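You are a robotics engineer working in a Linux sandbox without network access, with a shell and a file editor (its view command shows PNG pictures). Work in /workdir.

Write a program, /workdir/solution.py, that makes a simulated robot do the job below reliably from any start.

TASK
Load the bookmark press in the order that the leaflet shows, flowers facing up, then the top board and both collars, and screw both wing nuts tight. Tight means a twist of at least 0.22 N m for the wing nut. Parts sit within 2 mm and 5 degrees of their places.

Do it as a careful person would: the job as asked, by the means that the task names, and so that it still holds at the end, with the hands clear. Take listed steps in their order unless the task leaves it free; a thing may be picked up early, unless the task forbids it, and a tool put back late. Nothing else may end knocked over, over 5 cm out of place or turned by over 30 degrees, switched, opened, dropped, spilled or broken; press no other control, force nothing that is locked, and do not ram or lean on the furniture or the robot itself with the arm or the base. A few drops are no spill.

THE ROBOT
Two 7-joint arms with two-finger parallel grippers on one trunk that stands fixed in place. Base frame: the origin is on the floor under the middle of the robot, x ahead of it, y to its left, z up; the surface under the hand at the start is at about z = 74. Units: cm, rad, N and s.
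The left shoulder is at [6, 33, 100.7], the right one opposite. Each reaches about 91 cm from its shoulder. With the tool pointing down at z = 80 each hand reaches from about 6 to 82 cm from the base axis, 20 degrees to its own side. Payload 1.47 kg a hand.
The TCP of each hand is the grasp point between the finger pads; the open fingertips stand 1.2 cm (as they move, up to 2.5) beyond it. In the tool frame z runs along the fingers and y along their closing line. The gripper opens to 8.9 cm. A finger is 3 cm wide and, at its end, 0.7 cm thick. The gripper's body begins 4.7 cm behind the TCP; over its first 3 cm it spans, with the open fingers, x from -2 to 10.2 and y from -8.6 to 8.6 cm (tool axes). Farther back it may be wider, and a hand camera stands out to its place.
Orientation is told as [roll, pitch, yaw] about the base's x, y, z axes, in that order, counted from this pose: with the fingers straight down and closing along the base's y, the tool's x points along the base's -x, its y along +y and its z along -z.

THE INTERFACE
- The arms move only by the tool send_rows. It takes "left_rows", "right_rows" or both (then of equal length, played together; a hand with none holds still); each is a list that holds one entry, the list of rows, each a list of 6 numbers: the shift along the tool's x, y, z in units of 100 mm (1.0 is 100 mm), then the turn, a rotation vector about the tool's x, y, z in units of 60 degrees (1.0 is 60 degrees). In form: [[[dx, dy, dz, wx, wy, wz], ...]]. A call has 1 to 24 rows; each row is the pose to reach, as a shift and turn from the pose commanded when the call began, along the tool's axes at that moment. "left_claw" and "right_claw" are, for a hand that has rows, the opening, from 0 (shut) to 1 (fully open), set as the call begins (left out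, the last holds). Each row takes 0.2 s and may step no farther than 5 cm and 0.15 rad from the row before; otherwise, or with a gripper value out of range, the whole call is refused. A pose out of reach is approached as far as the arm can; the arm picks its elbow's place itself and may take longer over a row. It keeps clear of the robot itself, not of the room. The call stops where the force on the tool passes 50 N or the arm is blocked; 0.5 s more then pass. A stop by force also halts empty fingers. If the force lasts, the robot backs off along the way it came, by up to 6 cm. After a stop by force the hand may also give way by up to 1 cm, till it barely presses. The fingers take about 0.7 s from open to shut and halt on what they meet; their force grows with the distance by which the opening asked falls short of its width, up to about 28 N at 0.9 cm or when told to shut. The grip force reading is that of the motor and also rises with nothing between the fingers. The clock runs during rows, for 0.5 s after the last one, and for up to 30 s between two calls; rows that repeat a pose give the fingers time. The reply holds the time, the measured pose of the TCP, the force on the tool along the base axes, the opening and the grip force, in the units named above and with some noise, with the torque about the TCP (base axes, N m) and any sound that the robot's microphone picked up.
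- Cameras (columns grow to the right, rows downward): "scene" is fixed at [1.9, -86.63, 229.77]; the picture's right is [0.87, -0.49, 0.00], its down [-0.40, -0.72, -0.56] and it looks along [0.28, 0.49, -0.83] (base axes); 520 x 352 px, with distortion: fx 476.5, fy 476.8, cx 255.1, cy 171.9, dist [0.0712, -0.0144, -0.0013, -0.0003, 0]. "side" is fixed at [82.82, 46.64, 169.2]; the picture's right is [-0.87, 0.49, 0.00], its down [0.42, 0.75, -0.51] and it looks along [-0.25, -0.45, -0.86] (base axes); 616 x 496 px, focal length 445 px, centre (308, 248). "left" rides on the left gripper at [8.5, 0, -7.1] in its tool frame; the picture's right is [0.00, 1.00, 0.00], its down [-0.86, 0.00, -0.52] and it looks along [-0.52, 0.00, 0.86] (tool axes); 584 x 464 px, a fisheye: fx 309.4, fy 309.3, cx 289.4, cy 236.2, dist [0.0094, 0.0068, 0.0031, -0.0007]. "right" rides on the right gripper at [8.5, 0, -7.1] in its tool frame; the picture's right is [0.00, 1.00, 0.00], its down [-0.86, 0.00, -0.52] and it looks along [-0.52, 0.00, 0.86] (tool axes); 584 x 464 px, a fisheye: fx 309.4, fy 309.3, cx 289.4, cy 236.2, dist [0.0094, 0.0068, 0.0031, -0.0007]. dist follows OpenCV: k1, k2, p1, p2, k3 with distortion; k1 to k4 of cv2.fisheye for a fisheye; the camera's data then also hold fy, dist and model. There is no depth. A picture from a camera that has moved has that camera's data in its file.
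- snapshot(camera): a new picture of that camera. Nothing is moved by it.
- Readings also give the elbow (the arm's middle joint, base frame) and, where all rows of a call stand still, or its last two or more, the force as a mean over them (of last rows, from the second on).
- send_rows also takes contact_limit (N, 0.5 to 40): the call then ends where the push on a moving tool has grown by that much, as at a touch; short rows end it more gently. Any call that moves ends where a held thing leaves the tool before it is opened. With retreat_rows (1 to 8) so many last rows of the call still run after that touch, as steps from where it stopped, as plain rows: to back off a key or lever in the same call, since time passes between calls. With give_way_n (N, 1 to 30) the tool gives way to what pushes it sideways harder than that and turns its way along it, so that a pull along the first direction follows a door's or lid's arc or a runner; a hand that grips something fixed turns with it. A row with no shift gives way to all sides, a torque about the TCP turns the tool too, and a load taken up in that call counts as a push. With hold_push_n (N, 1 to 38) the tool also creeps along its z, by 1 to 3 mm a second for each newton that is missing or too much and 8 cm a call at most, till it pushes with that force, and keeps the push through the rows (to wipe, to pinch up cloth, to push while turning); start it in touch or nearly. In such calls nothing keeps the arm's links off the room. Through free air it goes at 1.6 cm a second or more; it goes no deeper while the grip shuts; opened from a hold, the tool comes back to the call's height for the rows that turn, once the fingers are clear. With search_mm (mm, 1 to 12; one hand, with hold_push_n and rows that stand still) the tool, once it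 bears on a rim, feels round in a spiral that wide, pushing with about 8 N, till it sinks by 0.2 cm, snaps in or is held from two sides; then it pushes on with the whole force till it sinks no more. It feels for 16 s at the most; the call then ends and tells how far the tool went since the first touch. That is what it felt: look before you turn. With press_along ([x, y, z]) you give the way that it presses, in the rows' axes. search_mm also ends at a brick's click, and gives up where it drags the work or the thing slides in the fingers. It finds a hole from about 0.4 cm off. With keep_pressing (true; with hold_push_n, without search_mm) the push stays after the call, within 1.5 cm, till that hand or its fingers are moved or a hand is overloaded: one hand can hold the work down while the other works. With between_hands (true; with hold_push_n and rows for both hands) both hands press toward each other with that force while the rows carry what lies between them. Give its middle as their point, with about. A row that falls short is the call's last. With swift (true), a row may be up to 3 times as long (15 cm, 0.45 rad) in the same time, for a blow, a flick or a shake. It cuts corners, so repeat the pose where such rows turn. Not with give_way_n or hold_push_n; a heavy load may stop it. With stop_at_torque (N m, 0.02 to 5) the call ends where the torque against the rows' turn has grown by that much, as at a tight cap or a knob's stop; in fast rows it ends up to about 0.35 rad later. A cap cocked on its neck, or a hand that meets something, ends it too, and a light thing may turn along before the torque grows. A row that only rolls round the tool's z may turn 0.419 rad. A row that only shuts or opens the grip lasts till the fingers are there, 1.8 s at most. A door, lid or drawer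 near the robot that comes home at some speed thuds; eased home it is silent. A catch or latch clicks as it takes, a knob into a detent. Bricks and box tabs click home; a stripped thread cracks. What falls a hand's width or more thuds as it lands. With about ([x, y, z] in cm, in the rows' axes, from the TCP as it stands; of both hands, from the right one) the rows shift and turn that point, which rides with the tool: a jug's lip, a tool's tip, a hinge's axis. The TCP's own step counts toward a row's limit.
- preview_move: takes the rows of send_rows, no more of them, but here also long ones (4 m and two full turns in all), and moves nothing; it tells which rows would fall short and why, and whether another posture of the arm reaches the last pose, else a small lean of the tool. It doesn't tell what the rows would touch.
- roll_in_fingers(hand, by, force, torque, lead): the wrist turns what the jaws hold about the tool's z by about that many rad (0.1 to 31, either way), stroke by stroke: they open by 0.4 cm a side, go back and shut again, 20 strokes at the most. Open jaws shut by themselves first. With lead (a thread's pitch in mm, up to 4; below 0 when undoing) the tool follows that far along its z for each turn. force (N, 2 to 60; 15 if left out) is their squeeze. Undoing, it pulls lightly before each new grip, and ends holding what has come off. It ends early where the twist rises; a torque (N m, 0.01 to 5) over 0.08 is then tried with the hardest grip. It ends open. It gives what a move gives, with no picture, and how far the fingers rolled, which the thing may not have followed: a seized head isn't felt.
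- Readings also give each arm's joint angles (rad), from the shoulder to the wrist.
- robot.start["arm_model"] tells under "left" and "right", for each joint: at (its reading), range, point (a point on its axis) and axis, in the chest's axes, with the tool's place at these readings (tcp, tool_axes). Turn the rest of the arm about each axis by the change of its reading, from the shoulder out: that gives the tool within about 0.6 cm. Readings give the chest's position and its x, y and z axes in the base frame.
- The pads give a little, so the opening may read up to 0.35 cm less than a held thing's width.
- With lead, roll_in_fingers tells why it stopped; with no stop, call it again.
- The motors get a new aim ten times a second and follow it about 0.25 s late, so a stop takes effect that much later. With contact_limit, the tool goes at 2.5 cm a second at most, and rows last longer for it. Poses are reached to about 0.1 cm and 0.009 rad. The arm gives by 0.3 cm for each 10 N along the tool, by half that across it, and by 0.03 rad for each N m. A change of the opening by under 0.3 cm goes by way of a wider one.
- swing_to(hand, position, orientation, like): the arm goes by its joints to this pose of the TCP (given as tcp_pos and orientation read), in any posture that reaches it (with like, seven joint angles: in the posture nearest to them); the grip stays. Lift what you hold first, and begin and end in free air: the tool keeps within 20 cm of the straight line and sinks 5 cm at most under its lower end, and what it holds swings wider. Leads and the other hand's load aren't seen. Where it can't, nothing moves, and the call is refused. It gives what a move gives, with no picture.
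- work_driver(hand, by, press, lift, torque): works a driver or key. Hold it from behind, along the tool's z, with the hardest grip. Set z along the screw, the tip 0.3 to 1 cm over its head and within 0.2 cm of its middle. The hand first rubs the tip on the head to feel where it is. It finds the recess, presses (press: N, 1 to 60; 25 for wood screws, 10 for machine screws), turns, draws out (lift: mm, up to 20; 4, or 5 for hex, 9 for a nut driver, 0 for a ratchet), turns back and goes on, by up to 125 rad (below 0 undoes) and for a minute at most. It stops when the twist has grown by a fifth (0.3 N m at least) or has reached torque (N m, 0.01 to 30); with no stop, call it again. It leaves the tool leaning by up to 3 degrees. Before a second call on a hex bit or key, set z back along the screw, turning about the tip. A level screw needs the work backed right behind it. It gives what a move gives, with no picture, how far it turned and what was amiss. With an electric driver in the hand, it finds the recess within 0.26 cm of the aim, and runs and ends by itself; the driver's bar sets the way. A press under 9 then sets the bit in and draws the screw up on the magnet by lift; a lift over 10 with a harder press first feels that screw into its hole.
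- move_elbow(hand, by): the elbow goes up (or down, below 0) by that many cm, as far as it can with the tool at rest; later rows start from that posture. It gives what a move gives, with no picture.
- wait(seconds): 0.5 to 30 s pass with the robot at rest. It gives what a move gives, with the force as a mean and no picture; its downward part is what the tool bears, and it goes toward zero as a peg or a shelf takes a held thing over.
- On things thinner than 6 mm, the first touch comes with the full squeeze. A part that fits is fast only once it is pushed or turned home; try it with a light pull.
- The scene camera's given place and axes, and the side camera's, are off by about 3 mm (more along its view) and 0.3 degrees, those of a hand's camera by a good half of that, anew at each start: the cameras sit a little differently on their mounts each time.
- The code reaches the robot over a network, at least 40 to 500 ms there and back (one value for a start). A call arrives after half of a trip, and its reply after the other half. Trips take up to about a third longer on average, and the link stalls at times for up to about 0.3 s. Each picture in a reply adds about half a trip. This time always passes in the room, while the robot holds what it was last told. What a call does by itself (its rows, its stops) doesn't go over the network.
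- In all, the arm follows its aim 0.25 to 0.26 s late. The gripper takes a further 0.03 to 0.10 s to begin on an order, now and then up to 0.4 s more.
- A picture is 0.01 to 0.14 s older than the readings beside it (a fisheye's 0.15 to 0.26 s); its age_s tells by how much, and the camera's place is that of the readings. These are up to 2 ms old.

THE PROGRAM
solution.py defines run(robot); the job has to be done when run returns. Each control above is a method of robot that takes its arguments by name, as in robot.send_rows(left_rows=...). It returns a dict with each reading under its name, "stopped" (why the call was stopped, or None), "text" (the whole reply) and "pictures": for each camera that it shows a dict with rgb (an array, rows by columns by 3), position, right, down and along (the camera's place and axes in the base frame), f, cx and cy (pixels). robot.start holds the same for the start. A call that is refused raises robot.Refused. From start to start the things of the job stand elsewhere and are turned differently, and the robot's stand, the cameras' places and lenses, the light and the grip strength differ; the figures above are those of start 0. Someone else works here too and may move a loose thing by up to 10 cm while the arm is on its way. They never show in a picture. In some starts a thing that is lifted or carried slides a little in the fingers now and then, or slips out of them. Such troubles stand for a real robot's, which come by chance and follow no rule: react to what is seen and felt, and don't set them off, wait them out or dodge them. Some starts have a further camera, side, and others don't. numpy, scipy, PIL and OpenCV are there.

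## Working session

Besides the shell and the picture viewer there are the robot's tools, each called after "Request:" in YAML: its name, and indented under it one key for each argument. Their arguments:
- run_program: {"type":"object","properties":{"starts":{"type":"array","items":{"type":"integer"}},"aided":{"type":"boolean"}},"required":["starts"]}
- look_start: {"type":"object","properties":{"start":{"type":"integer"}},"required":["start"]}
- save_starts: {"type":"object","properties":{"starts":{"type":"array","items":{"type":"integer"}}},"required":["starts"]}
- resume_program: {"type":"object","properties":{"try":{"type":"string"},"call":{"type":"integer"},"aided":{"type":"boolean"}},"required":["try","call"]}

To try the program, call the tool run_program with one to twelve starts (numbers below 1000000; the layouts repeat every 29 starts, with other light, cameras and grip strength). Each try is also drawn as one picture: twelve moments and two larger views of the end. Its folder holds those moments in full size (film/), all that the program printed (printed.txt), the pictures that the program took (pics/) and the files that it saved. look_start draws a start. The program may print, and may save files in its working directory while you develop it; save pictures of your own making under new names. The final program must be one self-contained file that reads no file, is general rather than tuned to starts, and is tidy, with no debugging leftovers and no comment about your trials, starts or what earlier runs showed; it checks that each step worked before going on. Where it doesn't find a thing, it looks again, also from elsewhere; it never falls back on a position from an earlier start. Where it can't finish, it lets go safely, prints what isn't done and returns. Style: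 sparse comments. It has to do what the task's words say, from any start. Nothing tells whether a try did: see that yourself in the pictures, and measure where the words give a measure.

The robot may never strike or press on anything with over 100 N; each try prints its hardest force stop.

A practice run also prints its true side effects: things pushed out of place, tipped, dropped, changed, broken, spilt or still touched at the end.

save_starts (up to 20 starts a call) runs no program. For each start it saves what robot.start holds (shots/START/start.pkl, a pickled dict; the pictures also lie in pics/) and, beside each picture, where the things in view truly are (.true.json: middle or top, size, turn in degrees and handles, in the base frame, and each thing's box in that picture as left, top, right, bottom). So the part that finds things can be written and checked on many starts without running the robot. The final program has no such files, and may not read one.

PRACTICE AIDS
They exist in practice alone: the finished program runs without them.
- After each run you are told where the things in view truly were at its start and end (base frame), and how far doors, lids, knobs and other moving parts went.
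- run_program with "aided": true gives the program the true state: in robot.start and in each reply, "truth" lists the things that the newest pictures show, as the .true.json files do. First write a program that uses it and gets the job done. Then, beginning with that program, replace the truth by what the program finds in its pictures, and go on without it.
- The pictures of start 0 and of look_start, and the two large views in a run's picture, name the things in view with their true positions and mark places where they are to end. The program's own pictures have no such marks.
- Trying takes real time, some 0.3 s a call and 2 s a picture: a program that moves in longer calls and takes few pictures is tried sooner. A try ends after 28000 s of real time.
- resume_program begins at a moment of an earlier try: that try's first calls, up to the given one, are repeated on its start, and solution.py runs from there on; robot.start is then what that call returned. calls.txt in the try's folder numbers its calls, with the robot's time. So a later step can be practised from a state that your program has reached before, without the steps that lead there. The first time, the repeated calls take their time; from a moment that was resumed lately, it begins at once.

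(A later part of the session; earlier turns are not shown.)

```bash
cd /workdir; cp dev/final_v7.py solution.py; cat src/a_head.py; cat src/d_job.py | head -420
```

```text
"""Loads the bookmark press and screws its wing nuts tight. Units: cm, rad, N."""
import contextlib
import functools
import itertools

import cv2
import numpy as np
from scipy.spatial.transform import Rotation

TABLE = 74.0
ORDER = ("felt", "pink", "card", "white", "card", "blue", "felt", "board")
PLAIN = ("card", "felt", "glare")
SIZE = {
    "base": (23.0, 5.8, 1.6), "board": (20.6, 5.2, 1.2), "felt": (20.6, 5.2, 0.5),
    "card": (20.6, 5.2, 0.4), "pink": (20.6, 5.2, 0.3), "white": (20.6, 5.2, 0.3),
    "blue": (20.6, 5.2, 0.3), "collar": (2.0, 2.0, 1.0), "nut": (3.8, 1.5, 2.1),
    "toppled nut": (2.8, 3.6, 1.5), "rest": (13.2, 33.0, 1.2),
}
STUD_X, STUD_R, STUD_TOP, TIP_R, HOLE_R = 8.8, 0.3, 7.3, 0.225, 0.425
TIP_Z = TABLE + STUD_TOP
HUB_R, HUB_TOP, LEAD_IN, PITCH = 0.735, 0.88, 0.25, 0.1
RAIL_TOP, RAIL_X, SLOTS = 1.2, 6.2, (-12.3, -4.1, 4.1, 12.3)
FULL_OPENING = 8.86
TIGHT = 0.36
UP = np.array([0.0, 0.0, 1.0])


class Trouble(Exception):
    """A step that could not be done."""


class Lost(Exception):
    """A part is not where it should be; the argument is where it was last known."""


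class Unreached(Exception):
    """An arm did not get to a pose that was thought to be within its reach."""


def vec(*values):
    return np.array(values, float)


def norm(v):
    return np.linalg.norm(v, axis=-1)


def rot(*v):
    return Rotation.from_rotvec(v).as_matrix()


def rotvec(R):
    return Rotation.from_matrix(R).as_rotvec()


def rot_onto(a, b):
    """The least rotation that takes the unit vector a to b."""
    axis = np.cross(a, b)
    return rot(*axis / (norm(axis) + 1e-12) * np.arctan2(norm(axis), a @ b))


def wrap(angle, period=2 * np.pi):
    return (angle + period / 2) % period - period / 2


def heading(angle):
    return vec(np.cos(angle), np.sin(angle), 0)


def grid(*axes):
    return np.stack(np.meshgrid(*axes, indexing="ij"), -1).reshape(-1, len(axes)).astype(float)


def either_way(*sizes):
    return [0.0] + [sign * size for size in sizes for sign in (1, -1)]


class Pose:
    def __init__(self, p, R=np.eye(3)):
        self.p, self.R = np.array(p, float), R

    def __mul__(self, other):
        return Pose(self.at(other.p), self.R @ other.R)

    def at(self, points):
        return np.asarray(points) @ self.R.T + self.p

    def local(self, points):
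        return (np.asarray(points) - self.p) @ self.R

    def inv(self):
        return Pose(-self.p @ self.R, self.R.T)

    def moved(self, shift):
        return Pose(self.p + shift, self.R)

    def turned(self, angle):
        return Pose(self.p, rot(0, 0, angle) @ self.R)

    def raised_to(self, z):
        return Pose([self.p[0], self.p[1], z], self.R)

    @property
    def yaw(self):
        return np.arctan2(self.R[1, 0], self.R[0, 0])

    @property
    def tilt(self):
        return np.arccos(min(1.0, abs(self.R[2, 2])))


def level(x, y, z, yaw=0.0):
    return Pose([x, y, z], rot(0, 0, yaw))


def pointing_down(p, head, lean=0.0, roll=0.0):
    """Tool pose with its camera toward `head` and its fingers leaning that way."""
    return Pose(p, rot(0, 0, head) @ rot(0, -lean, 0) @ rot(np.pi + roll, 0, 0))


def trail(pose, x, *legs):
    """The poses of a flat part that is drawn along by the point x of its middle line, its far end trailing."""
    poses, (p, yaw) = [pose], (pose.at([x, 0, 0]), pose.yaw)
    for leg in legs:
        count = round(20 * norm(leg) / sum(map(norm, legs)))
        for _ in range(count):
            p, yaw = p + leg / count, yaw + (x and leg / count @ heading(yaw + np.pi / 2) / (x + 10 * np.sign(x)))
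            poses.append(level(*p - x * heading(yaw), yaw))
    return poses


def fingertip(opening):
    return np.interp(opening, [0, 1.1, 2.2, 3.63, 5.32, 6.65, 8.88], [2.46, 2.53, 2.52, 2.43, 2.22, 1.94, 1.22])


class Thing:
    """A part, posed by the middle of its underside."""

    def __init__(self, kind, pose, score=0.0, face_down=False):
        self.kind, self.pose, self.score, self.face_down = kind, pose, score, face_down

    def put(self, pose):
        return Thing(self.kind, pose, self.score, self.face_down)

    @property
    def size(self):
        return SIZE[self.kind]

    @property
    def small(self):
        return self.size[0] < 5

    def body(self, step=0.6, grow=0.0):
        length, width, height = self.size
        axes = [np.linspace(-d / 2 - grow, d / 2 + grow, int(d / step) + 2) for d in (length, width)]
        return self.pose.at(grid(*axes, [0, height]))

    def covers(self, point, grow=0.0):
        return (abs(self.pose.local(point)[..., :2]) < np.array(self.size[:2]) / 2 + grow).all(-1)


# ---------------------------------------------------------------- the job


class Job:
    def __init__(self, robot):
        self.robot = robot
        self.arms = [Arm(robot, side) for side in ("left", "right")]
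        self.active = self.arms[0]
        self.loose, self.rests, self.leaflet, self.base = [], [], None, None
        self.layers, self.nudged = [], []
        self.on_stud = {-1: [], 1: []}
        self.steps = list(ORDER + ("collar", "collar", "nut", "nut"))

    # ---- the table and what is on it

    @property
    def load(self):
        return sum(SIZE[kind][2] for kind in self.layers)

    @property
    def top(self):
        return TABLE + SIZE["base"][2] + self.load

    def lid(self):
        """The uppermost flat part of the press."""
        kind = (["base"] + self.layers)[-1]
        return Thing(kind, self.base.pose.raised_to(self.top - SIZE[kind][2]))

    def tip(self, end):
        return self.base.pose.at([end * STUD_X, 0, STUD_TOP])

    def cloud(self, without=None, press=True, small=True):
        """Points on everything that a hand could run into."""
        parts = [t.body() for t in self.loose if t is not without and (small or not t.small)] + [np.zeros((0, 3))]
        for rest in self.rests:
            parts.append(rest.pose.at(grid([-6.6, -5.8, 5.8, 6.6], np.linspace(-16.5, 16.5, 56), [RAIL_TOP])))
            parts.append(rest.pose.at(grid(np.linspace(-6, 6, 21), [-16.4, -15.8, -15.2, 15.2, 15.8, 16.4], [0.4])))
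        if self.leaflet:
            face = grid(np.linspace(0, 1, 30), np.linspace(-21, 21, 43))
            parts.append(self.leaflet.at(np.c_[13.4 * face[:, 0], face[:, 1], 26.5 * face[:, 0]]))
            parts.append(self.leaflet.at(grid(np.linspace(0, 19.3, 30), [-21, 21], [0.4])))
        if self.base and press:
            if without is not self.base:
                face = self.lid().body()[::2] * [1, 1, 0]
                parts += [self.base.body()] + [face + z * UP for z in np.linspace(TABLE, self.top - 0.15, 7)]
            for end, fitted in self.on_stud.items():
                radius, top = ((0.3, STUD_TOP), (1.0, STUD_TOP), (1.9, STUD_TOP + 2.1))[len(fitted)]
                parts += [self.base.pose.at(arc(end * STUD_X, z, radius, 12)[0]) for z in np.arange(top, 2, -0.7)]
        return np.concatenate(parts)

    def on_press(self, plate):
        return norm(self.base.pose.local(plate.pose.p)[:2]) < 1.0 and plate.pose.p[2] < self.top + 0.5

    def crowds_press(self, thing):
        return self.base.covers(thing.body(), 2.0).any()

    def spot_loose(self, view):
        """The collars and nuts that stand on the table or on the top board, and not on a stud."""
        found = [part for part in spot_small(view) if self.in_plain_sight(view, part.pose.p)]
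        for part in spot_small(view, self.top) if "board" in self.layers else ():
            if self.lid().covers(part.pose.p) and all(norm((part.pose.p - self.tip(end))[:2]) > (1, 1.5, 3)[len(fitted)]
                                                      for end, fitted in self.on_stud.items()):
                found.append(part)
        return found

    def spot_nuts(self, *views):
        """As spot_loose, but from several pictures, which also show the nuts that have toppled."""
        spots = [([view for view in views if self.in_plain_sight(view, p)], p) for p in steel_spots(views)]
        nuts = [nut for nut in itertools.starmap(match_nut, spots) if nut.score > 0.65]
        others = distinct([part for view in views for part in self.spot_loose(view)])
        return nuts + [part for part in others if all(norm(part.pose.p - nut.pose.p) > 2.6 for nut in nuts)]

    def merge(self, sightings):
        """One part for each place at which some were seen, of the kind that most sightings give."""
        things = []
        for best in distinct(sightings):
            group = [s for s in sightings if same_place(s, best)]
            kind = max({s.kind for s in group}, key=lambda k: sum(s.score for s in group if s.kind == k))
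            thing = max((s for s in group if s.kind == kind), key=lambda s: s.score)
            things.append(Thing(kind, thing.pose, sum(s.score for s in group if s.kind == kind)))
        return things

    def notice(self, found):
        """Takes sightings into the list of loose parts."""
        for thing in found:
            twins = [t for t in self.loose
                     if same_place(t, thing) and (t.kind == thing.kind or t.small or coincide(t, thing))]
            mistaken = any(t.kind != thing.kind and t.score > thing.score for t in twins)
            if not mistaken and (thing.small or not self.on_press(thing)):
                self.loose = [t for t in self.loose if t not in twins] + [thing]

    def forget(self, thing):
        self.loose = [t for t in self.loose if t is not thing]

    def parts(self, kind):
        return sorted((t for t in self.loose if t.kind.endswith(kind)), key=lambda t: -t.score)

    def in_plain_sight(self, view, p):
        """Whether that place is on the bare table, and not behind the press."""
        if self.leaflet and (abs(self.leaflet.local(p)[:2] - [20, 0]) < [20, 21.5]).all():
            return False
        rises = np.linspace(1, self.top - TABLE + 2.5 * ("board" in self.layers), 6)[:, None]
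        sight = p + rises * (view.camera.p - p) / (view.camera.p[2] - TABLE)
        return not (self.base.covers(sight, 0.2).any() or any(t.covers(p, 0.5) for t in self.loose if not t.small))

    def lookouts(self, arm):
        return [pointing_down([x, y * arm.sign, 104], 0, lean)
                for x, y, lean in ((47, 36, 0.1), (66, 36, 0.45), (64, 9, 0.45), (47, 9, 0.1))]

    def survey(self):
        """Finds everything, and calibrates both hand cameras on the plates."""
        views, close, plates, bases = [], [], [], []
        for arm in self.arms:
            arm.swing_home()
        for arm in self.arms:
            for pose in self.lookouts(arm):
                self.travel(arm, pose)
                views.append(arm.look())
                plates += spot_plates(views[-1])
                bases += spot_press(views[-1])
            middle = min([t.pose.p for t in plates] or [pose.p], key=lambda p: norm(p[:2] - [52, 28 * arm.sign]))
            for twist, z in ((-2.1, 92), (0, 88), (2.1, 92)):
                self.travel(arm, pointing_down([*middle[:2], z], arm.bearing(middle) + twist))
                close.append(arm.look())
                plates += spot_plates(close[-1])
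        plates = self.merge(plates)
        bases = [b for b in self.merge(bases) if not any(same_place(b, t) for t in plates)]
        self.base = max(bases, key=lambda t: t.score, default=None)
        views, wide = views + close, views
        on_rails = [Thing(t.kind, level(*t.pose.p[:2], TABLE + RAIL_TOP, t.pose.yaw)) for t in plates
                    if t.kind != "board" and abs(t.pose.p[2] - TABLE - RAIL_TOP) < 0.7 and t.pose.tilt < 0.1]
        calibrate(views, on_rails + [self.base] * bool(self.base))
        self.loose = plates = [lay_flat(views, refine(views, t, LOOSE)) for t in plates]
        self.rests, self.leaflet = spot_rests(wide, plates), spot_leaflet(wide)
        if not self.base:
            self.find_base()
        self.loose += self.merge([part for view in wide for part in self.spot_loose(view)])
        debug_world(self)  #DBG

    def views_round(self, about):
        """Pictures of a place from three sides."""
        arm = min(self.arms, key=lambda a: norm(about - a.shoulder))
        for turn, height in ((0, 22), (1.2, 26), (-1.2, 26)):
            for lean in np.arange(0, 0.9, 0.15):
                head = arm.bearing(about) + (0 if lean else turn)
                place = np.r_[about[:2], TABLE + height] - 28 * lean * heading(head + turn / 3)
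                pose = pointing_down(place, head, lean)
                if arm.reaches(pose.p, pose.R) and clearance(pose, hand_boxes(FULL_OPENING), self.cloud()) > 2:
                    self.travel(arm, pose)
                    yield arm.look()
                    break

    def sweep(self, about=None):
        """Pictures of the table: first from round about a place, then of all of it."""
        if about is not None:
            yield from self.views_round(about)
        for shift in ([0, 0, 0], [-6, 7, -7]):
            for arm in sorted(self.arms, key=lambda a: a is not self.active):
                for pose in self.lookouts(arm):
                    self.travel(arm, pose.moved(vec(*shift) * [1, arm.sign, 1]))
                    yield arm.look()

    def spot_base(self, view):
        top = (self.lid().kind, self.lid().pose.p[2]) if self.base else ()
        found = [t for t in spot_press(view, *top) if not any(same_place(t, other) for other in self.loose)]
        if found:
            self.adopt_base(found[0].pose)
        return bool(found)

    def find_base(self):
        for view in self.sweep(self.base and self.base.pose.p):
            if self.spot_base(view):
                return
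        raise Trouble("the press base is nowhere to be seen")

    def adopt_base(self, pose):
        if self.base and pose.R[:, 0] @ self.base.pose.R[:, 0] < 0:
            pose = pose * level(0, 0, 0, np.pi)
        self.base = Thing("base", level(*pose.p[:2], TABLE, pose.yaw))

    def search(self, kind, about=None):
        """Looks about until one more part of that kind is known."""
        count, small = len(self.parts(kind)), kind in ("collar", "nut")
        if about is not None and not small:
            plates = spot_fallen(list(self.views_round(about)), kind, about)
            self.loose += [t for t in plates if not (self.on_press(t) or any(coincide(t, u) for u in self.loose))][:1]
        spot, at_once = {"nut": (self.spot_nuts, 3), "collar": (self.spot_loose, 1)}.get(kind, (spot_plates, 1))
        sweep = self.sweep(about if small else None)
        while len(self.parts(kind)) <= count and (views := list(itertools.islice(sweep, at_once))):
            self.notice(spot(*views))
        debug("searched", kind, [(t.kind, t.pose.p, round(float(t.pose.tilt), 2), round(float(t.score), 2)) for t in self.parts(kind)])  #DBG
        if not self.parts(kind):
            raise Trouble(f"no {kind} is to be seen")

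    # ---- getting about

    def route(self, arm, target):
        """The corners of a way up, across and down, no higher than it takes to pass over everything."""
        start, cloud = arm.aim, self.cloud()
        boxes = hand_boxes(arm.opening if arm.held else FULL_OPENING, arm.held)
        best = (-1, None)
        for back, z in itertools.product((0, 10), min(start.p[2], target.p[2]) + np.arange(0, 20, 1.5)):
            ends = [pose.raised_to(max(z, pose.p[2])) for pose in (start, target)]
            if back:
                ends[1:1] = [end.moved(-back * heading(arm.bearing(end.p))) for end in ends]
            way = [pose for a, b in zip(ends, ends[1:]) for pose in [a] + arm.steps(a, b, 1.5)]
            gap = min(clearance(pose, boxes, cloud) for pose in way)
            gap = min(gap, min(pose.at(finger_corners(arm.opening))[:, 2].min() for pose in way) - TABLE)
            best = max(best, (gap, ends), key=lambda b: b[0])
            if gap > 1.1:
                break
        corners = [start]
        for corner in best[1]:
            if min(norm(corner.p - other.p) + turn_between(corner, other) for other in (corners[-1], target)) > 0.01:
                corners.append(corner)
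        return corners[1:] + [target]

    def travel(self, arm, target):
        """Sends the other arm home and brings this one to the target, an empty hand open. False if it falls short."""
        if self.active is not arm:
            self.travel(self.active, self.active.home)
        self.active = arm
        for again in (False, True):
            if again:
                arm.rise(3)
            if again or arm.elbow_sag > 0.7:
                arm.raise_elbow()
            if not arm.go(*self.route(arm, target), opening=None if arm.held else FULL_OPENING):
                return True
        return False

    def arrive(self, arm, target):
        if not self.travel(arm, target):
            arm.dead_ends.append(target)
            raise Unreached

    # ---- choosing a grip

    def takes(self, thing, plain, without=None):
        """The (arm, grip) pairs that get hold of the part where it lies, the best first."""
        ways, places, turns = grips(thing.kind)
        p, R = thing.pose.at(places), thing.pose.R @ turns
        allowed, options = np.array([way.plain or not plain for way in ways]), []
        for arm in self.arms:
            usable = allowed & arm.reaches(p, R) & arm.reaches(p + 5 * UP, R)
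            effort = 0.12 * abs(arm.twist(p, R)) + 0.015 * norm(p - arm.shoulder) + 0.3 * (arm is not self.active)
            options += [(ways[i].cost + effort[i], arm, ways[i]) for i in np.flatnonzero(usable)]
        cloud = self.cloud(without or thing)
        for _, arm, grip in sorted(options, key=lambda option: option[0]):
            if thing.pose.at(grip.feet)[:, 2].min() > TABLE:
                hand = hand_boxes(grip.opening) + hand_boxes(grip.width)
                if arm.can_be_at(thing.pose * grip.pose, 5, hand, cloud, 0.2):
                    yield arm, grip

    def seats(self, kind):
        """The poses that the part may end in."""
        base, top = self.base.pose, self.top - TABLE
        if kind not in ("collar", "nut"):
            return [base * level(0, 0, top, yaw) for yaw in (0, np.pi)]
        return [base * level(end * STUD_X, 0, top + (kind == "nut"), yaw) for end, fitted in self.on_stud.items()
                if len(fitted) == (kind == "nut") for yaw in np.arange(12) * np.pi / 6]

    def seat_for(self, arm, kind, held):
        """The seat that this arm gets to best with the part as it is held, or None."""
        cloud, boxes = self.cloud(press=False), hand_boxes(FULL_OPENING)
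        tools = [seat * held.inv() for seat in self.seats(kind)]
        for tool in sorted(tools, key=lambda t: abs(arm.twist(t.p, t.R)) + 0.05 * norm(t.p - arm.shoulder)):
            seat, turns = tool * held, either_way(0.8, 1.6) if kind == "nut" else [0]
            if all(arm.can_be_at(tool.turned(turn), TIP_Z + 1.5 - seat.p[2], boxes, cloud, 0.8) for turn in turns):
                return seat
        return None

    def straight_way(self, thing):
        """An arm and grip with which the part goes from where it lies onto the press."""
        return next(((arm, grip) for arm, grip in self.takes(thing, True)
                     if self.seat_for(arm, thing.kind, grip.pose.inv())), None)

    def free_places(self, arm):
        """The places at which the held part can be put down, the nearest first."""
        held, cloud, now = arm.held, self.cloud(), arm.pose * arm.held.pose
        spots = grid(np.arange(38, 74, 3), np.arange(-54, 55, 3), [TABLE], np.arange(12) * np.pi / 6)
        places = [level(*spot) for spot in spots]
        if not held.small:
            places += [rest.pose * level(*at) for rest in self.rests for at in grid([0], SLOTS, [RAIL_TOP], [0, np.pi])]
        places.sort(key=lambda at: norm(at.p - now.p) + 4 * abs(wrap(at.yaw - now.yaw)) - 12 * (at.p[2] > TABLE))
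        hand = hand_boxes(arm.opening + 1.5)
        for margin, place in itertools.product((1.5, 0.5), places):
            tool, (x, y, _) = place * held.pose.inv(), held.put(place).body(30).T
            near = min(norm((place.p - other.shoulder)[:2]) for other in self.arms) < 69
            if near and x.min() > 35 and abs(y).max() < 57 and arm.reaches(tool.p, tool.R):
                lift, gap = (0.3, 0.15) if place.p[2] > TABLE else (0, margin)
                roomy = room_round(held.put(place.moved(lift * UP)), cloud) > gap
                if roomy and arm.can_be_at(tool.moved(0.3 * UP), 4, hand, cloud):
                    yield place

    # ---- taking and putting down

    def recognise(self, arm, thing):
        """The part as the hand's camera shows it, if it is about where it was thought to be."""
        views, reaches = [arm.look()], (12, 9, 7, 5, 4, 3, 2, 2)
        if thing.kind == "toppled nut":
            seen = match_nut(views, thing.pose.p)
            return seen if seen.kind == thing.kind and seen.score > 0.6 else None
        if thing.small:
            found = [t for t in spot_small(views[0], thing.pose.p[2]) if t.kind == thing.kind and same_place(t, thing)]
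            fits = (fit_small(views[0], thing.kind, t.pose.p, (7, 7, 5, 4, 3, 2, 2)) for t in found + [thing])
            return next((fit for fit in fits if support(views[0], fit).get(0, 0) > 0.6), None)
        if thing is self.base:
            return self.base if self.sight_press(views[0]) else None
        seen = lay_flat(views, refine(views, thing, LOOSE, reaches))
        if seen.pose.tilt > 0.01 or not borne_out(views[0], seen):
            here, across = arm.aim, heading(seen.pose.yaw + np.pi / 2)
            self.travel(arm, here.moved(4 * UP + 5 * across * np.sign(across @ (arm.shoulder - here.p))))
            views.append(arm.look())
            self.arrive(arm, here)
            seen = best_fit(views, [seen, thing], reaches)
        debug_seen(views[0], thing, seen)  #DBG
        thing.face_down &= plate_kind(views[0], seen.pose, seen.size[2]) != thing.kind
        return seen if any(borne_out(view, seen) for view in views) else None

    def plate_in_hand(self, arm, view):
        """Measures how the held plate sits in the fingers. False if the picture doesn't show it there."""
        tries = grid([0, -1, 1, -2, 2], [0, -0.35, 0.35], [0, -0.12, 0.12, -0.3, 0.3])
        best, pivot = (0.0, None), Pose([0, 0, arm.held.pose.p[2]])
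        for x, z, pitch in sorted(tries, key=lambda t: norm(t / [1, 0.35, 0.12])):
            guess = view.tool * pivot * Pose([x, 0, z], rot(0, pitch, 0)) * pivot.inv() * arm.held.pose
            fit = refine([view], Thing(arm.held.kind, guess), IN_JAWS, (9, 7, 5, 4, 3, 2, 2))
            shares = list(support(view, fit).values()) or [0]
            best = max(best, (0.7 * np.mean(shares) + 0.3 * min(shares), fit), key=lambda b: b[0])
            if best[0] > 0.75:
                break
        if best[0] > 0.5:
            arm.held.pose = view.tool.inv() * best[1].pose
        debug_held(arm, view, best)  #DBG
        return best[0] > 0.5

    def small_in_hand(self, arm, view, first=False):
        """Measures where the held collar or nut sits. False if it has slid, for one picture can't tell which way."""
        guess = Thing(arm.held.kind, view.tool * arm.held.pose)
        fit = refine([view], guess, upright(0.3, 0.1), (6, 5, 4, 3, 2, 2))
        change = fit.pose.p - guess.pose.p
        steady = norm(change) < (0.35 if first else 0.16) and support(view, fit).get(0, 0) > 0.6
        debug("small", fit.kind, arm.held.pose.p, (view.tool.inv() * fit.pose).p, support(view, fit), steady)  #DBG
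        if steady:
            arm.held.pose = view.tool.inv() * fit.pose.moved(0 * change if first else -0.5 * change)
        else:  #DBG
            debug_draw(view, fit, "small")  #DBG
        return steady

    def in_hand(self, arm, view):
        seen = self.small_in_hand(arm, view) if arm.held.small else self.plate_in_hand(arm, view)
        if not seen:
            arm.check_hold()
        return seen

    def approach(self, arm, thing, tool):
        """Looks at the part from over the tool's pose. False if it lies so differently that it needs a new plan."""
        before, hand, cloud = thing.pose, hand_boxes(FULL_OPENING), self.cloud(thing)
        height = next((z for z in (5, 6.5) if clearance(tool.moved(z * UP), hand, cloud) > 0.4), 8)
        self.arrive(arm, tool.moved(height * UP))
        seen = self.recognise(arm, thing)
        if not seen:
            self.forget(thing)
            raise Lost(before.p)
        yaw = before.yaw + (0 if thing.kind == "collar" else wrap(seen.pose.yaw - before.yaw, np.pi))
        thing.pose = seen.pose * level(0, 0, 0, yaw - seen.pose.yaw)
        change = before.inv() * thing.pose
        return norm(change.p) < 0.5 and norm(rotvec(change.R)) < (0.2 if thing.small else 0.05)

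    def grasp(self, arm, grip, thing):
        """Shuts the fingers on the part. False if that has to be planned anew."""
        if not self.approach(arm, thing, thing.pose * grip.pose):
            return False
        tool = thing.pose * grip.pose
        arm.go(tool.moved((thing.size[2] + 1.2) * UP), opening=grip.opening, stride=1.5)
        if not (arm.feel_to(tool) and arm.pose.p[2] > tool.p[2] + 0.25):
            if arm.shut_on(grip):
                return True
            arm.set_jaws(grip.opening)
        arm.go(tool.moved(5 * UP))
        return False

    def lift(self, arm, thing):
        """Lifts the part that the fingers have just shut on; they have centred it, and squared a plate."""
        held = arm.pose.inv() * thing.pose
        if not thing.small:
            bite, across = Pose([0, 0, held.p[2]]), held.R[:, 1] * np.sign(held.R[1, 1])
            held = bite * Pose([0, 0, 0], rot_onto(across, vec(0, 1, 0))) * bite.inv() * held
        held.p[1] = 0
        arm.held, arm.held_width = thing.put(held), arm.opening
        self.forget(thing)
        if thing.small:
            self.small_in_hand(arm, arm.look(), first=True)
        on_studs = any(thing.covers(self.tip(end)) for end in (-1, 1))
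        arm.rise(TIP_Z + 3 - thing.pose.p[2] if on_studs else 2.5, stride=1.0)
        if not thing.small:
            self.in_hand(arm, arm.look())

    def set_down(self, arm, place):
        self.arrive(arm, (place * arm.held.pose.inv()).moved(2 * UP))
        if not arm.held.small:
            self.in_hand(arm, arm.look())
        tool = place * arm.held.pose.inv()
        arm.go(tool.moved(1.5 * UP))
        arm.feel_to(tool.moved(-0.1 * UP), limit=3)
        self.loose.append(arm.held.put(place))
        arm.let_go(arm.opening + 1.5)
        arm.rise(4, stride=2)

    def restage(self, arm):
        """Puts the held part down, if it can be at a place from which it goes straight onto the press."""
        places = itertools.islice(self.free_places(arm), 300)
        handy = (place for place in places if self.straight_way(arm.held.put(place)))
        place = next(handy, None) or next(self.free_places(arm), None)
        debug("restage", place and place.p)  #DBG
        if not place:
            raise Trouble(f"there is no room to put the {arm.held.kind} down")
        self.set_down(arm, place)

    def stand_up(self, arm, grip, nut):
```

```bash
cd /workdir; sed -n 420,889p src/d_job.py
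```

```text
    def stand_up(self, arm, grip, nut):
        """Lifts a toppled nut, tilts the hand till the hub is lowest, and puts the nut down to be looked at anew."""
        tool = pointing_down([0, 0, 0], 0, 0 if grip.head else 1.0)
        points = (tool * grip.pose.inv()).at(np.r_[grip.feet, nut.pose.local(nut.body())])
        x, _, z = points[points[:, 2].argmin()]
        arm.held, arm.held_width = Thing("nut", tool.inv() * level(x, 0, z - 0.1, np.pi / 2)), arm.opening
        self.forget(nut)
        arm.rise(4, stride=1.0)
        self.restage(arm)
        raise Lost(self.loose.pop().pose.p)

    def turn_over(self, arm):
        """Holds the plate up on end for the other hand to take from behind. Gives the arm that then has it."""
        other, plate = self.arms[arm is self.arms[0]], arm.held
        held = plate.pose * level(0, 0, 0, np.pi * (plate.pose.R[0, 0] < 0))
        front = pointing_down([42, 0, 100], -arm.sign * np.pi / 2, np.pi / 2) * Pose([0, 0, 2], rot(np.pi, 0, 0))
        self.arrive(arm, front * held.inv())
        back, offset = arm.pose * held * Pose([0, 0, plate.size[2]], rot(np.pi, 0, 0)), held.inv().p[0]
        grip = Grip(plate.kind, 0, 0, offset=offset - np.copysign(4.6, offset), depth=plate.size[2] + 0.4)
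        ready, tool = (back * Pose([0, 0, gap]) * grip.pose for gap in (8, 0))
        taken = not (other.go(ready) or other.feel_to(tool)) and other.shut_on(grip)
        debug("handover", taken, other.pose.p - tool.p, other.opening)  #DBG
        if taken:
            other.held, other.held_width = Thing(plate.kind, other.pose.inv() * back, plate.score), other.opening
        keeper, self.active = (other, arm) if taken else (arm, other)
        self.active.let_go(FULL_OPENING)
        self.active.go(self.active.aim * Pose([0, 0, -12]))
        return keeper

    def drags(self, thing):
        """Ways to draw a part under the fingertips to where it is easy to grip: (arm, tool poses, its last place)."""
        cloud, flat = self.cloud(thing), level(*thing.pose.p[:2], TABLE, thing.pose.yaw)
        hand = hand_boxes(0 if thing.small else 2)
        offsets, slides = ([0], [0]) if thing.small else (either_way(6.5), either_way(6, 11, 16))
        if thing.pose.tilt > 0.3:  # down a slope the fingertips would only slip
            slides = slides[1:]
        moves = grid([3, 5, 7, 9, 12, 15], np.arange(16) * np.pi / 8, offsets, slides)
        for far, way, x, slide in sorted(moves, key=lambda move: move[0] + abs(move[3])):
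            path = [Thing(thing.kind, pose) for pose in trail(flat, x, slide * flat.R[:, 0], far * heading(way))]
            rubs = np.diff([part.covers(cloud).sum() for part in path[::3]]).max() > 0
            if rubs or room_round(path[-1], cloud) < 1 or path[-1].pose.p[0] < 33:
                continue
            if not any(grip.cost < 2.5 for _, grip in itertools.islice(self.takes(path[-1], False, thing), 1)):
                continue
            for lean, turn, arm in itertools.product((0, 0.35, 0.65, 0.95), either_way(0.5, 1.57), self.arms):
                tool = pointing_down(thing.pose.at([x, 0, thing.size[2]]), arm.bearing(flat.p) + turn, lean)
                tool = tool * Pose([1.5 * (lean > 0), 0, -fingertip(2)])
                tools = [part.pose * flat.inv() * tool for part in path]
                sunk = tools[-1].moved((TABLE - thing.pose.p[2]) * UP)
                if all(arm.can_be_at(pose, 5, hand, cloud) for pose in (tool, tools[10], sunk)):
                    debug("drag", thing.kind, thing.pose.p, thing.pose.tilt, slide, far, way, x, lean, turn, arm.side, path[-1].pose.p, path[-1].pose.yaw)  #DBG
                    yield arm, tools, path[-1].pose
                    break

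    def shoves(self, thing):
        """Ways to push a part along from one of its ends, past the press if it leans on that. As for drags."""
        flat, half = Thing(thing.kind, level(*thing.pose.p[:2], TABLE, thing.pose.yaw)), thing.size[0] / 2
        cloud, hand = self.cloud(thing), hand_boxes(0)
        postures = grid([0, 0.35, 0.65], either_way(0.7, 1.4, 2.1), either_way(1.57, 0.8, 2.35, 3.14)[1:] + [0])
        for spare_small, far, end in grid([True, False], [10, 7, 13], [-1, 1]):
            goal = Thing(thing.kind, flat.pose * Pose([-end * far, 0, 0]))
            obstacles = ((self.cloud(thing, False, spare_small), 0.5), (self.cloud(thing, small=False), -1.8))
            if goal.body(9)[:, 0].min() < 27 or any(goal.covers(*o).sum() > flat.covers(*o).sum() for o in obstacles):
                continue
            for (lean, aside, turn), arm in itertools.product(postures, self.arms):
                start = flat.pose.at([end * (half + 2.5), aside, 1.5 * np.sin(lean)])
                tool = pointing_down(start, flat.pose.yaw + turn, lean) * Pose([0, 0, -fingertip(0)])
                tools = [tool.moved(-end * x * flat.pose.R[:, 0]) for x in np.linspace(0, far + 1.5, 21)]
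                if all(arm.can_be_at(tool, 5, hand, cloud) for tool in tools[::4]):
                    debug("shove", thing.kind, thing.pose.p, thing.pose.tilt, far, end, lean, aside, turn, arm.side, goal.pose.p)  #DBG
                    yield arm, tools + tools[-3:-2], goal.pose
                    break

    def nudge(self, thing, patience):
        """Drags or shoves an awkward part in a way not yet tried on it as it lies. False if there is none."""
        tried = [means for means, before in self.nudged if coincide(before, thing)]
        leaning = thing.pose.tilt > 0.05 and self.crowds_press(thing)
        for means in sorted((self.shoves, self.drags) if leaning else (self.drags, self.shoves), key=tried.count):
            count, dragging = tried.count(means), means == self.drags
            for arm, tools, goal in itertools.islice(means(thing), count, patience):
                if not self.approach(arm, thing, tools[0]):
                    return True
                arm.set_jaws(2 if dragging and not thing.small else 0)
                arm.go(tools[0].moved(1.5 * UP), stride=1)
                arm.feel_to(tools[0].moved((-1.0 if dragging else -0.2) * UP), limit=2)
                arm.play([tool.raised_to(arm.aim.p[2]) for tool in tools[:1] * 2 + tools],
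                         hold_push_n=4 if dragging else 2, press_along=(-UP @ arm.aim.R).tolist())
                arm.rise(5, stride=1)
                self.nudged.append((means, thing))
                self.forget(thing)
                raise Lost(goal.p)
        return False

    def fetch(self, kind):
        """Ends with such a part in a hand that can fit it, after putting it down nearer if need be."""
        for attempt in range(12):
            parts = self.parts(kind)[:self.steps.count(kind)]
            if not parts:
                self.search(kind)
                continue
            parts = [t for t in parts if not t.small and self.crowds_press(t)] or parts
            plans = [(*way, t) for t in parts for way in [self.straight_way(t)] if way]
            straight = bool(plans)
            plans = plans or [(*way, t) for t in parts for way in itertools.islice(self.takes(t, False), 1)]
            arm, grip, thing = min(plans, key=lambda plan: plan[1].cost + 0.3 * (plan[0] is not self.active),
                                   default=(None, None, parts[0]))
            awkward = not grip or attempt > 7 or (grip.cost > 3.5 and not thing.small)
            if awkward and self.nudge(thing, 1 if grip else 4):
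                continue
            if not grip:
                raise Trouble(f"the {kind} lies where no grip gets it")
            debug("fetch", kind, thing.pose.p, arm.side, straight, "cost", grip.cost, "skew", grip.skew, grip.pose.p)  #DBG
            if self.grasp(arm, grip, thing):
                if thing.kind == "toppled nut":
                    self.stand_up(arm, grip, thing)
                self.lift(arm, thing)
                if straight and not thing.face_down:
                    return arm
                self.restage(self.turn_over(arm) if straight else arm)
        raise Trouble(f"the {kind} could not be gripped")

    # ---- the press

    def stud_reach(self, base):
        """The reach to spare for a hand upright over the farther stud."""
        tools = [pointing_down(base.at([end * STUD_X, 0, STUD_TOP + 4.3]), 0) for end in (-1, 1)]
        return min(max(arm.spare_reach(tool.p, tool.R) for arm in self.arms) for tool in tools)

    def draw_press_near(self):
        """Slides the press a little toward the robot if a stud is out of reach."""
        for _ in range(4):
            if self.stud_reach(self.base.pose) > 1.2:
                return
            cloud, start = self.cloud(press=False), self.base.pose
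            goals = [level(*start.p + far * heading(way), start.yaw + turn) for far, way, turn in
                     grid([1, 2, 3, 4, 6, 9], np.arange(16) * np.pi / 8, np.linspace(-0.3, 0.3, 7))]
            goals.sort(key=lambda g: norm(g.p - start.p) + 8 * abs(wrap(g.yaw - start.yaw)))
            goals = (g for g in goals if self.stud_reach(g) > 2 and room_round(Thing("base", g), cloud) > 0.5)
            goal = next(goals, None)
            way = goal and next(((arm, grip) for arm, grip in self.takes(self.base, False) if not grip.skew
                                 and arm.can_be_at(goal * grip.pose, 5, hand_boxes(FULL_OPENING), cloud)), None)
            if not way:
                break
            arm, grip = way
            debug("draw", start.p, start.yaw, goal.p, goal.yaw, arm.side, grip.cost, grip.pose.p)  #DBG
            if self.grasp(arm, grip, self.base):
                arm.go(goal * self.base.pose.inv() * arm.aim, stride=0.5)
                arm.set_jaws(FULL_OPENING)
                self.adopt_base(goal)
                arm.rise(8)
                self.locate_press(arm)
        raise Trouble("the studs are out of reach")

    def sight_tip(self, view, end):
        tip = spot_tip(view, self.tip(end))
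        if tip is not None:
            self.base.pose = self.base.pose.moved(tip - self.tip(end))
        return tip is not None

    def sight_press(self, view):
        """Measures the press anew, first by its uppermost part and then by its studs. False if it isn't there."""
        lid = refine([view], self.lid(), FLAT, (9, 7, 5, 4, 3, 2, 2))
        debug("lid", lid.kind, self.lid().pose.local(lid.pose.p), wrap(lid.pose.yaw - self.base.pose.yaw), support(view, lid), plate_kind(view, lid.pose, lid.size[2]))  #DBG
        if edge_share(view, lid) < 0.6 or not looks_like(view, lid):
            debug_draw(view, lid, "lid")  #DBG
            return False
        before = self.base.pose  #DBG
        ends = [[-STUD_X, 0, 0], [STUD_X, 0, 0]]
        if norm(lid.pose.at(ends) - self.lid().pose.at(ends)).max() > 0.25:
            self.adopt_base(lid.pose)
        near = np.sign(self.base.pose.local(view.camera.p)[0])
        if norm((view.camera.p - self.tip(near))[:2]) < 4:
            self.sight_tip(view, near)
        if not self.on_stud[-1] + self.on_stud[1]:
            studs = refine([view], Thing("studs", self.base.pose), upright(0.1, 0.01), (4, 3, 3, 2, 2))
            debug("studs", before.local(studs.pose.at(ends)) - ends, support(view, studs))  #DBG
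            self.adopt_base(studs.pose)
        return True

    def overlook(self, arm, aside=0.0):
        """A picture along the press, with the camera over one of its studs or that far to the side."""
        poses = []
        for back, side, turn in grid([0, 4, 8], [-aside, aside], [0, np.pi]):
            p = self.base.pose.at([0.3 * aside * np.cos(turn), side, STUD_TOP + 4.5 + 0.5 * aside])
            poses.append(pointing_down(p - back * heading(arm.bearing(p)), self.base.pose.yaw + turn))
        self.travel(arm, min(poses, key=lambda pose: 99 * (not arm.reaches(pose.p, pose.R))
                             + norm(pose.p - arm.aim.p) + 20 * turn_between(pose, arm.aim)))
        view = arm.look()
        if arm.held:
            view.hide(Thing(arm.held.kind, view.tool * arm.held.pose).body(9, 0.2))
        return view

    def locate_press(self, arm):
        """Looks at the press, past any part in the hand, and searches for it if it has been moved."""
        view = self.overlook(arm, 12.0 if arm.held and not arm.held.small else 0.0)
        if not (self.sight_press(view) or self.spot_base(view)):
            if arm.held:
                self.restage(arm)
            self.find_base()

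    # ---- plates

    def stack(self, arm):
        """Slips the held plate over the studs and lets it go on the stack. False if it needs a new grip."""
        kind, located = arm.held.kind, False
        for attempt in range(8):
            seat = arm.held and self.seat_for(arm, kind, arm.held.pose)
            if not seat:
                break
            on_base, before = self.base.pose.inv() * seat, arm.held.pose
            self.arrive(arm, seat.raised_to(TIP_Z + 0.9) * before.inv())
            view = arm.look()
            if not self.in_hand(arm, view):
                break
            if norm(arm.held.pose.p - before.p) > 0.25 or turn_between(arm.held.pose, before) > 0.03:
                continue
            aligned = self.sight_tip(view, np.sign(self.base.pose.local(view.camera.p)[0])) or located
            if aligned and self.thread_on(arm, self.base.pose * on_base):
                arm.let_go(6.8)
                if not self.landed(arm, kind):
                    raise Lost(seat.p)
                return True
            if attempt % 2 or not aligned:
                self.locate_press(arm)
                located = True
        return False

    def thread_on(self, arm, seat):
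        """Lowers the plate down the studs. False, with the plate clear of them, if it catches."""
        before = arm.held.pose
        over, entered = (seat.raised_to(TIP_Z + gap) * before.inv() for gap in (0.5, -1.5))
        if norm((over.p - arm.aim.p)[:2]) + 9 * turn_between(over, arm.aim) > 0.3:
            arm.go(over.moved(0.3 * UP), stride=1)
        caught = arm.feel_to(over, entered, limit=2.5)
        self.in_hand(arm, arm.look())
        change = before.inv() * arm.held.pose
        if caught or norm(rotvec(change.R)) > 0.04 or abs(change.p[2]) > 0.5:
            debug("caught", (arm.pose * arm.held.pose).p[2] - TIP_Z, change.p, rotvec(change.R))  #DBG
            arm.go(over.moved(1.5 * UP), stride=1)
            return False
        lowest = min(arm.pose.at(finger_corners(arm.opening))[:, 2].min() - 0.1, (arm.pose * arm.held.pose).p[2])
        arm.feel_to(arm.aim.moved((seat.p[2] - lowest) * UP))
        return True

    def landed(self, arm, kind):
        """Whether such a plate is now seen on top of the stack."""
        self.layers.append(kind)
        for aside in (0, 4):
            view = self.overlook(arm, aside)
            if self.sight_press(view) and plate_kind(view, self.lid().pose, SIZE[kind][2]):
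                return True
        self.layers.pop()
        return False

    # ---- collars and nuts

    def on_tip(self, arm, end, twist, held):
        """The upright tool's pose when the part that it holds at `held` rests on the stud's tip."""
        R = pointing_down(self.tip(end), arm.bearing(self.tip(end)) + twist).R
        return Pose(self.tip(end) - R @ held, R)

    def look_at_stud(self, arm, end):
        tool = self.on_tip(arm, end, 0.0, vec(7.5, 0, 4.1))
        self.arrive(arm, tool)
        return arm.look()

    def touch_stud(self, arm, end, twist, depth):
        """Lowers the held part onto the stud, by `depth` at most. Gives the tool's pose at the tip, or None."""
        for _ in range(3):
            if not arm.held or not self.can_fit(arm, end):
                break
            view = self.look_at_stud(arm, end)
            if not self.in_hand(arm, view):
                break
            if not self.sight_tip(view, end):
                self.locate_press(arm)
                continue
            tool = self.on_tip(arm, end, twist, arm.held.pose.p)
            arm.go(tool.moved(1.3 * UP), tool.moved(0.5 * UP), stride=2)
            if not self.in_hand(arm, arm.look()):
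                break
            tool = self.on_tip(arm, end, twist, arm.held.pose.p)
            arm.feel_to(tool.moved(0.3 * UP), tool.moved(-depth * UP), limit=3)
            debug("touch", arm.held.kind, arm.pose.p - tool.p)  #DBG
            if arm.pose.p[2] > tool.p[2] - 0.12:
                arm.wriggle()
                debug("wriggled", arm.pose.p - tool.p)  #DBG
            return tool
        return None

    def can_fit(self, arm, end):
        tool = self.on_tip(arm, end, 0.0, vec(0, 0, 4))
        return arm.reaches(tool.p, tool.R, 0.3)

    def free_stud(self, arm):
        """The stud that the held part is to go on."""
        seat = self.seat_for(arm, arm.held.kind, arm.held.pose)
        return seat and int(np.sign(self.base.pose.local(seat.p)[0]))

    def stud_is_at(self, end, p):
        """The press slides with a part that is on its stud."""
        self.base.pose = self.base.pose.moved((p - self.tip(end)) * [1, 1, 0])

    def fit_collar(self, arm):
        end, depth = self.free_stud(arm), TIP_Z - self.top
        for _ in range(4):
            tool = end and self.touch_stud(arm, end, 0.0, depth + 0.1)
            if not tool:
                break
            if 0.3 < tool.p[2] - arm.pose.p[2] < depth - 0.2:
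                arm.feel_to(arm.aim.raised_to(tool.p[2] - depth - 0.1), limit=3)
            if tool.p[2] - arm.pose.p[2] > depth - 0.6:
                self.stud_is_at(end, arm.pose.at(arm.held.pose.p))
                arm.let_go(4)
                if not self.collar_landed(arm, end):
                    raise Lost(self.tip(end))
                return True
            arm.go(tool.moved(1.3 * UP), stride=1)
        return False

    def collar_landed(self, arm, end):
        """Whether a collar is now seen round the stud."""
        arm.go(arm.aim.raised_to(TIP_Z + 4.1))
        for _ in range(2):
            view = self.look_at_stud(arm, end)
            found = self.sight_tip(view, end)
            seat = self.base.pose * Pose([end * STUD_X, 0, self.top - TABLE])
            collar = refine([view], Thing("collar", seat), FLAT, (5, 4, 3, 2, 2))
            debug("collar landed", found, collar.pose.p - seat.p, support(view, collar))  #DBG
            if found and norm(collar.pose.p - seat.p) < 0.25 and support(view, collar).get(0, 0) > 0.6:
                self.on_stud[end].append("collar")
                return True
            debug_draw(view, collar, "collar")  #DBG
            self.locate_press(arm)
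        return False

    def fit_nut(self, arm):
        """Starts the held nut on a stud, where it has caught when half a turn draws it down, and screws it tight."""
        end = self.free_stud(arm)
        for _ in range(4):
            tool = end and self.touch_stud(arm, end, np.pi / 2, 0.5)
            if not tool:
                break
            arm.roll(np.pi, 0.14, hold_push_n=3, stop_at_torque=0.15)
            debug("nut sunk", arm.pose.p - tool.p)  #DBG
            if 0.13 < tool.p[2] - arm.pose.p[2] < 0.6:
                nut = Thing("nut", (arm.pose * arm.held.pose).raised_to(TIP_Z - LEAD_IN - PITCH / 2))
                arm.held = None
                self.on_stud[end].append("nut")
                self.screw_down(arm, end, nut)
                self.tighten(arm, end, nut)
                return True
            arm.roll(-np.pi, 0.14)
            arm.go(tool.moved(1.3 * UP), stride=1)
        return False

    def take_wings(self, arm, end, nut):
        """Lets go of the nut, turns back if the wrist needs room, and shuts the fingers on the wings."""
        for again in (False, True, True):
            arm.ease_off()
            arm.roll(-np.pi * (arm.twist(arm.aim.p, arm.aim.R) < -0.7), 0.41, pause=3, opening=7.0)
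            view = arm.look()
            guess = Thing("nut", nut.pose * level(0, 0, 0, again * wing_yaw(view, nut)))
            seen = refine([view], guess, upright(0.3, 0.3), (7, 6, 5, 4, 3, 2, 2))
            debug("nutfit", seen.pose.p, seen.pose.p - nut.pose.p, "dyaw", wrap(seen.pose.yaw - nut.pose.yaw, np.pi), support(view, seen))  #DBG
            if support(view, seen).get(0, 0) > 0.6:
                nut.pose = seen.pose
            self.stud_is_at(end, nut.pose.p)
            head = arm.aim.yaw + wrap(nut.pose.yaw - arm.aim.yaw, np.pi)
            arm.go(pointing_down(nut.pose.p + (HUB_TOP + fingertip(0.3) + 0.3) * UP, head))
            arm.set_jaws(0)
            if 0.05 < arm.opening < 0.6:
                return
        self.on_stud[end].pop()
        arm.set_jaws(7.0)
        raise Lost(nut.pose.p)

    def turn_nut(self, arm, nut, angle, step, **options):
        """Turns the nut, and counts how far down the thread it has gone."""
        before = arm.pose.yaw
        arm.roll(angle, step, **options)
        turned = wrap(before - arm.pose.yaw - angle / 2) + angle / 2
        nut.pose = level(*nut.pose.p[:2], nut.pose.p[2] - PITCH * turned / (2 * np.pi), arm.pose.yaw)

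    def screw_down(self, arm, end, nut):
        """Runs the nut down to its collar by half turns, with a light hand."""
        for _ in range(20):
            self.take_wings(arm, end, nut)
            gap = nut.pose.p[2] - self.top - SIZE["collar"][2]
            if gap < 0.02:
                return
            room = min(np.pi, arm.twist(arm.aim.p, arm.aim.R) + 2.4, 2 * np.pi * gap / PITCH)
            self.turn_nut(arm, nut, room, 0.14, hold_push_n=1.5, stop_at_torque=0.08)
            debug("STROKE z", nut.pose.p[2], "by hand", arm.pose.p[2] - fingertip(arm.opening) - HUB_TOP, arm.reply["stopped"])  #DBG
        raise Trouble("a wing nut binds on its stud")

    def tighten(self, arm, end, nut):
        """Turns the nut on in small steps. A push down and toward its middle keeps the press from turning along."""
        inward, twists = -4 * end * self.base.pose.R[:, 0], [0.0]
        while len(twists) < 50 and np.mean(twists[-2:]) < TIGHT and sum(t > 0.2 for t in twists) < 10:
            if arm.twist(arm.aim.p, arm.aim.R) < (-2.3 if twists[-1] > 0.1 else -1.2):
                self.take_wings(arm, end, nut)
            for push in (6, 12, 18, 25, 25) if arm.push < 25 else ():
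                arm.bear_down(push, inward * push / 25)
            self.turn_nut(arm, nut, 0.12 if twists[-1] > 0.1 or len(twists) < 3 else 0.3, 0.05, hold_push_n=25)
            moving = arm.reading("wrist_torque")[2]  #DBG
            arm.bear_down(25, inward)
            twists.append(arm.reading("wrist_torque")[2])
            debug("TIGHT", len(twists), twists[-1], moving, "F", self.base.pose.R.T @ arm.reading("ft_force") * [end, 1, 1], "z", nut.pose.p[2], "by hand", arm.pose.p[2] - fingertip(arm.opening) - HUB_TOP, "op", arm.opening)  #DBG
        arm.ease_off()
        arm.set_jaws(7.0)
        arm.rise(4)
        if np.mean(twists[-3:]) < 0.28:
            raise Trouble("a wing nut would not tighten")
        debug("base before", self.base.pose.p, np.degrees(self.base.pose.yaw))  #DBG
        self.locate_press(arm)
        debug("base after", self.base.pose.p, np.degrees(self.base.pose.yaw))  #DBG

    # ---- all of it

    def fell_into_place(self, kind, where):
        ends = [end for end in (-1, 1) if norm((where - self.tip(end))[:2]) < 1 and not self.on_stud[end]]
        if kind == "collar":
            return any(self.collar_landed(self.active, end) for end in ends)
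        return kind != "nut" and norm((where - self.base.pose.p)[:2]) < 1 and self.landed(self.active, kind)

    def install(self, kind):
        fit = {"collar": self.fit_collar, "nut": self.fit_nut}.get(kind, self.stack)
        for _ in range(16):
            try:
                if self.active.held:
                    self.restage(self.active)
                self.draw_press_near()
                if fit(self.fetch(kind)):
                    debug("DONE", kind)  #DBG
                    return
            except Unreached:
                debug("UNREACHED", kind)  #DBG
                continue
            except Lost as lost:
                debug("LOST", kind, lost.args[0])  #DBG
                if self.fell_into_place(kind, lost.args[0]):
                    return
                self.search(kind, lost.args[0])
        raise Trouble(f"the {kind} would not go on")

    def withdraw(self):
        """Puts down what is still held and takes the hand away."""
        arm = next((arm for arm in self.arms if arm.held), self.active)
        with contextlib.suppress(Trouble, Lost, Unreached):
            if arm.held:
                self.restage(arm)
        with contextlib.suppress(Lost):
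            if arm.held:
                arm.feel_to(arm.aim.raised_to(TABLE))
        arm.let_go(max(arm.opening + 1.5, 5.0))
        arm.rise(4)
        self.travel(arm, arm.home)


def run(robot):
    job = debug_start(Job(robot))
    try:
        job.survey()
        while job.steps:
            job.install(job.steps[0])
            job.steps.pop(0)
    except (Trouble, Unreached, robot.Refused) as trouble:
        print(f"Not done: {', '.join(job.steps)} ({trouble})")
    job.withdraw()
```

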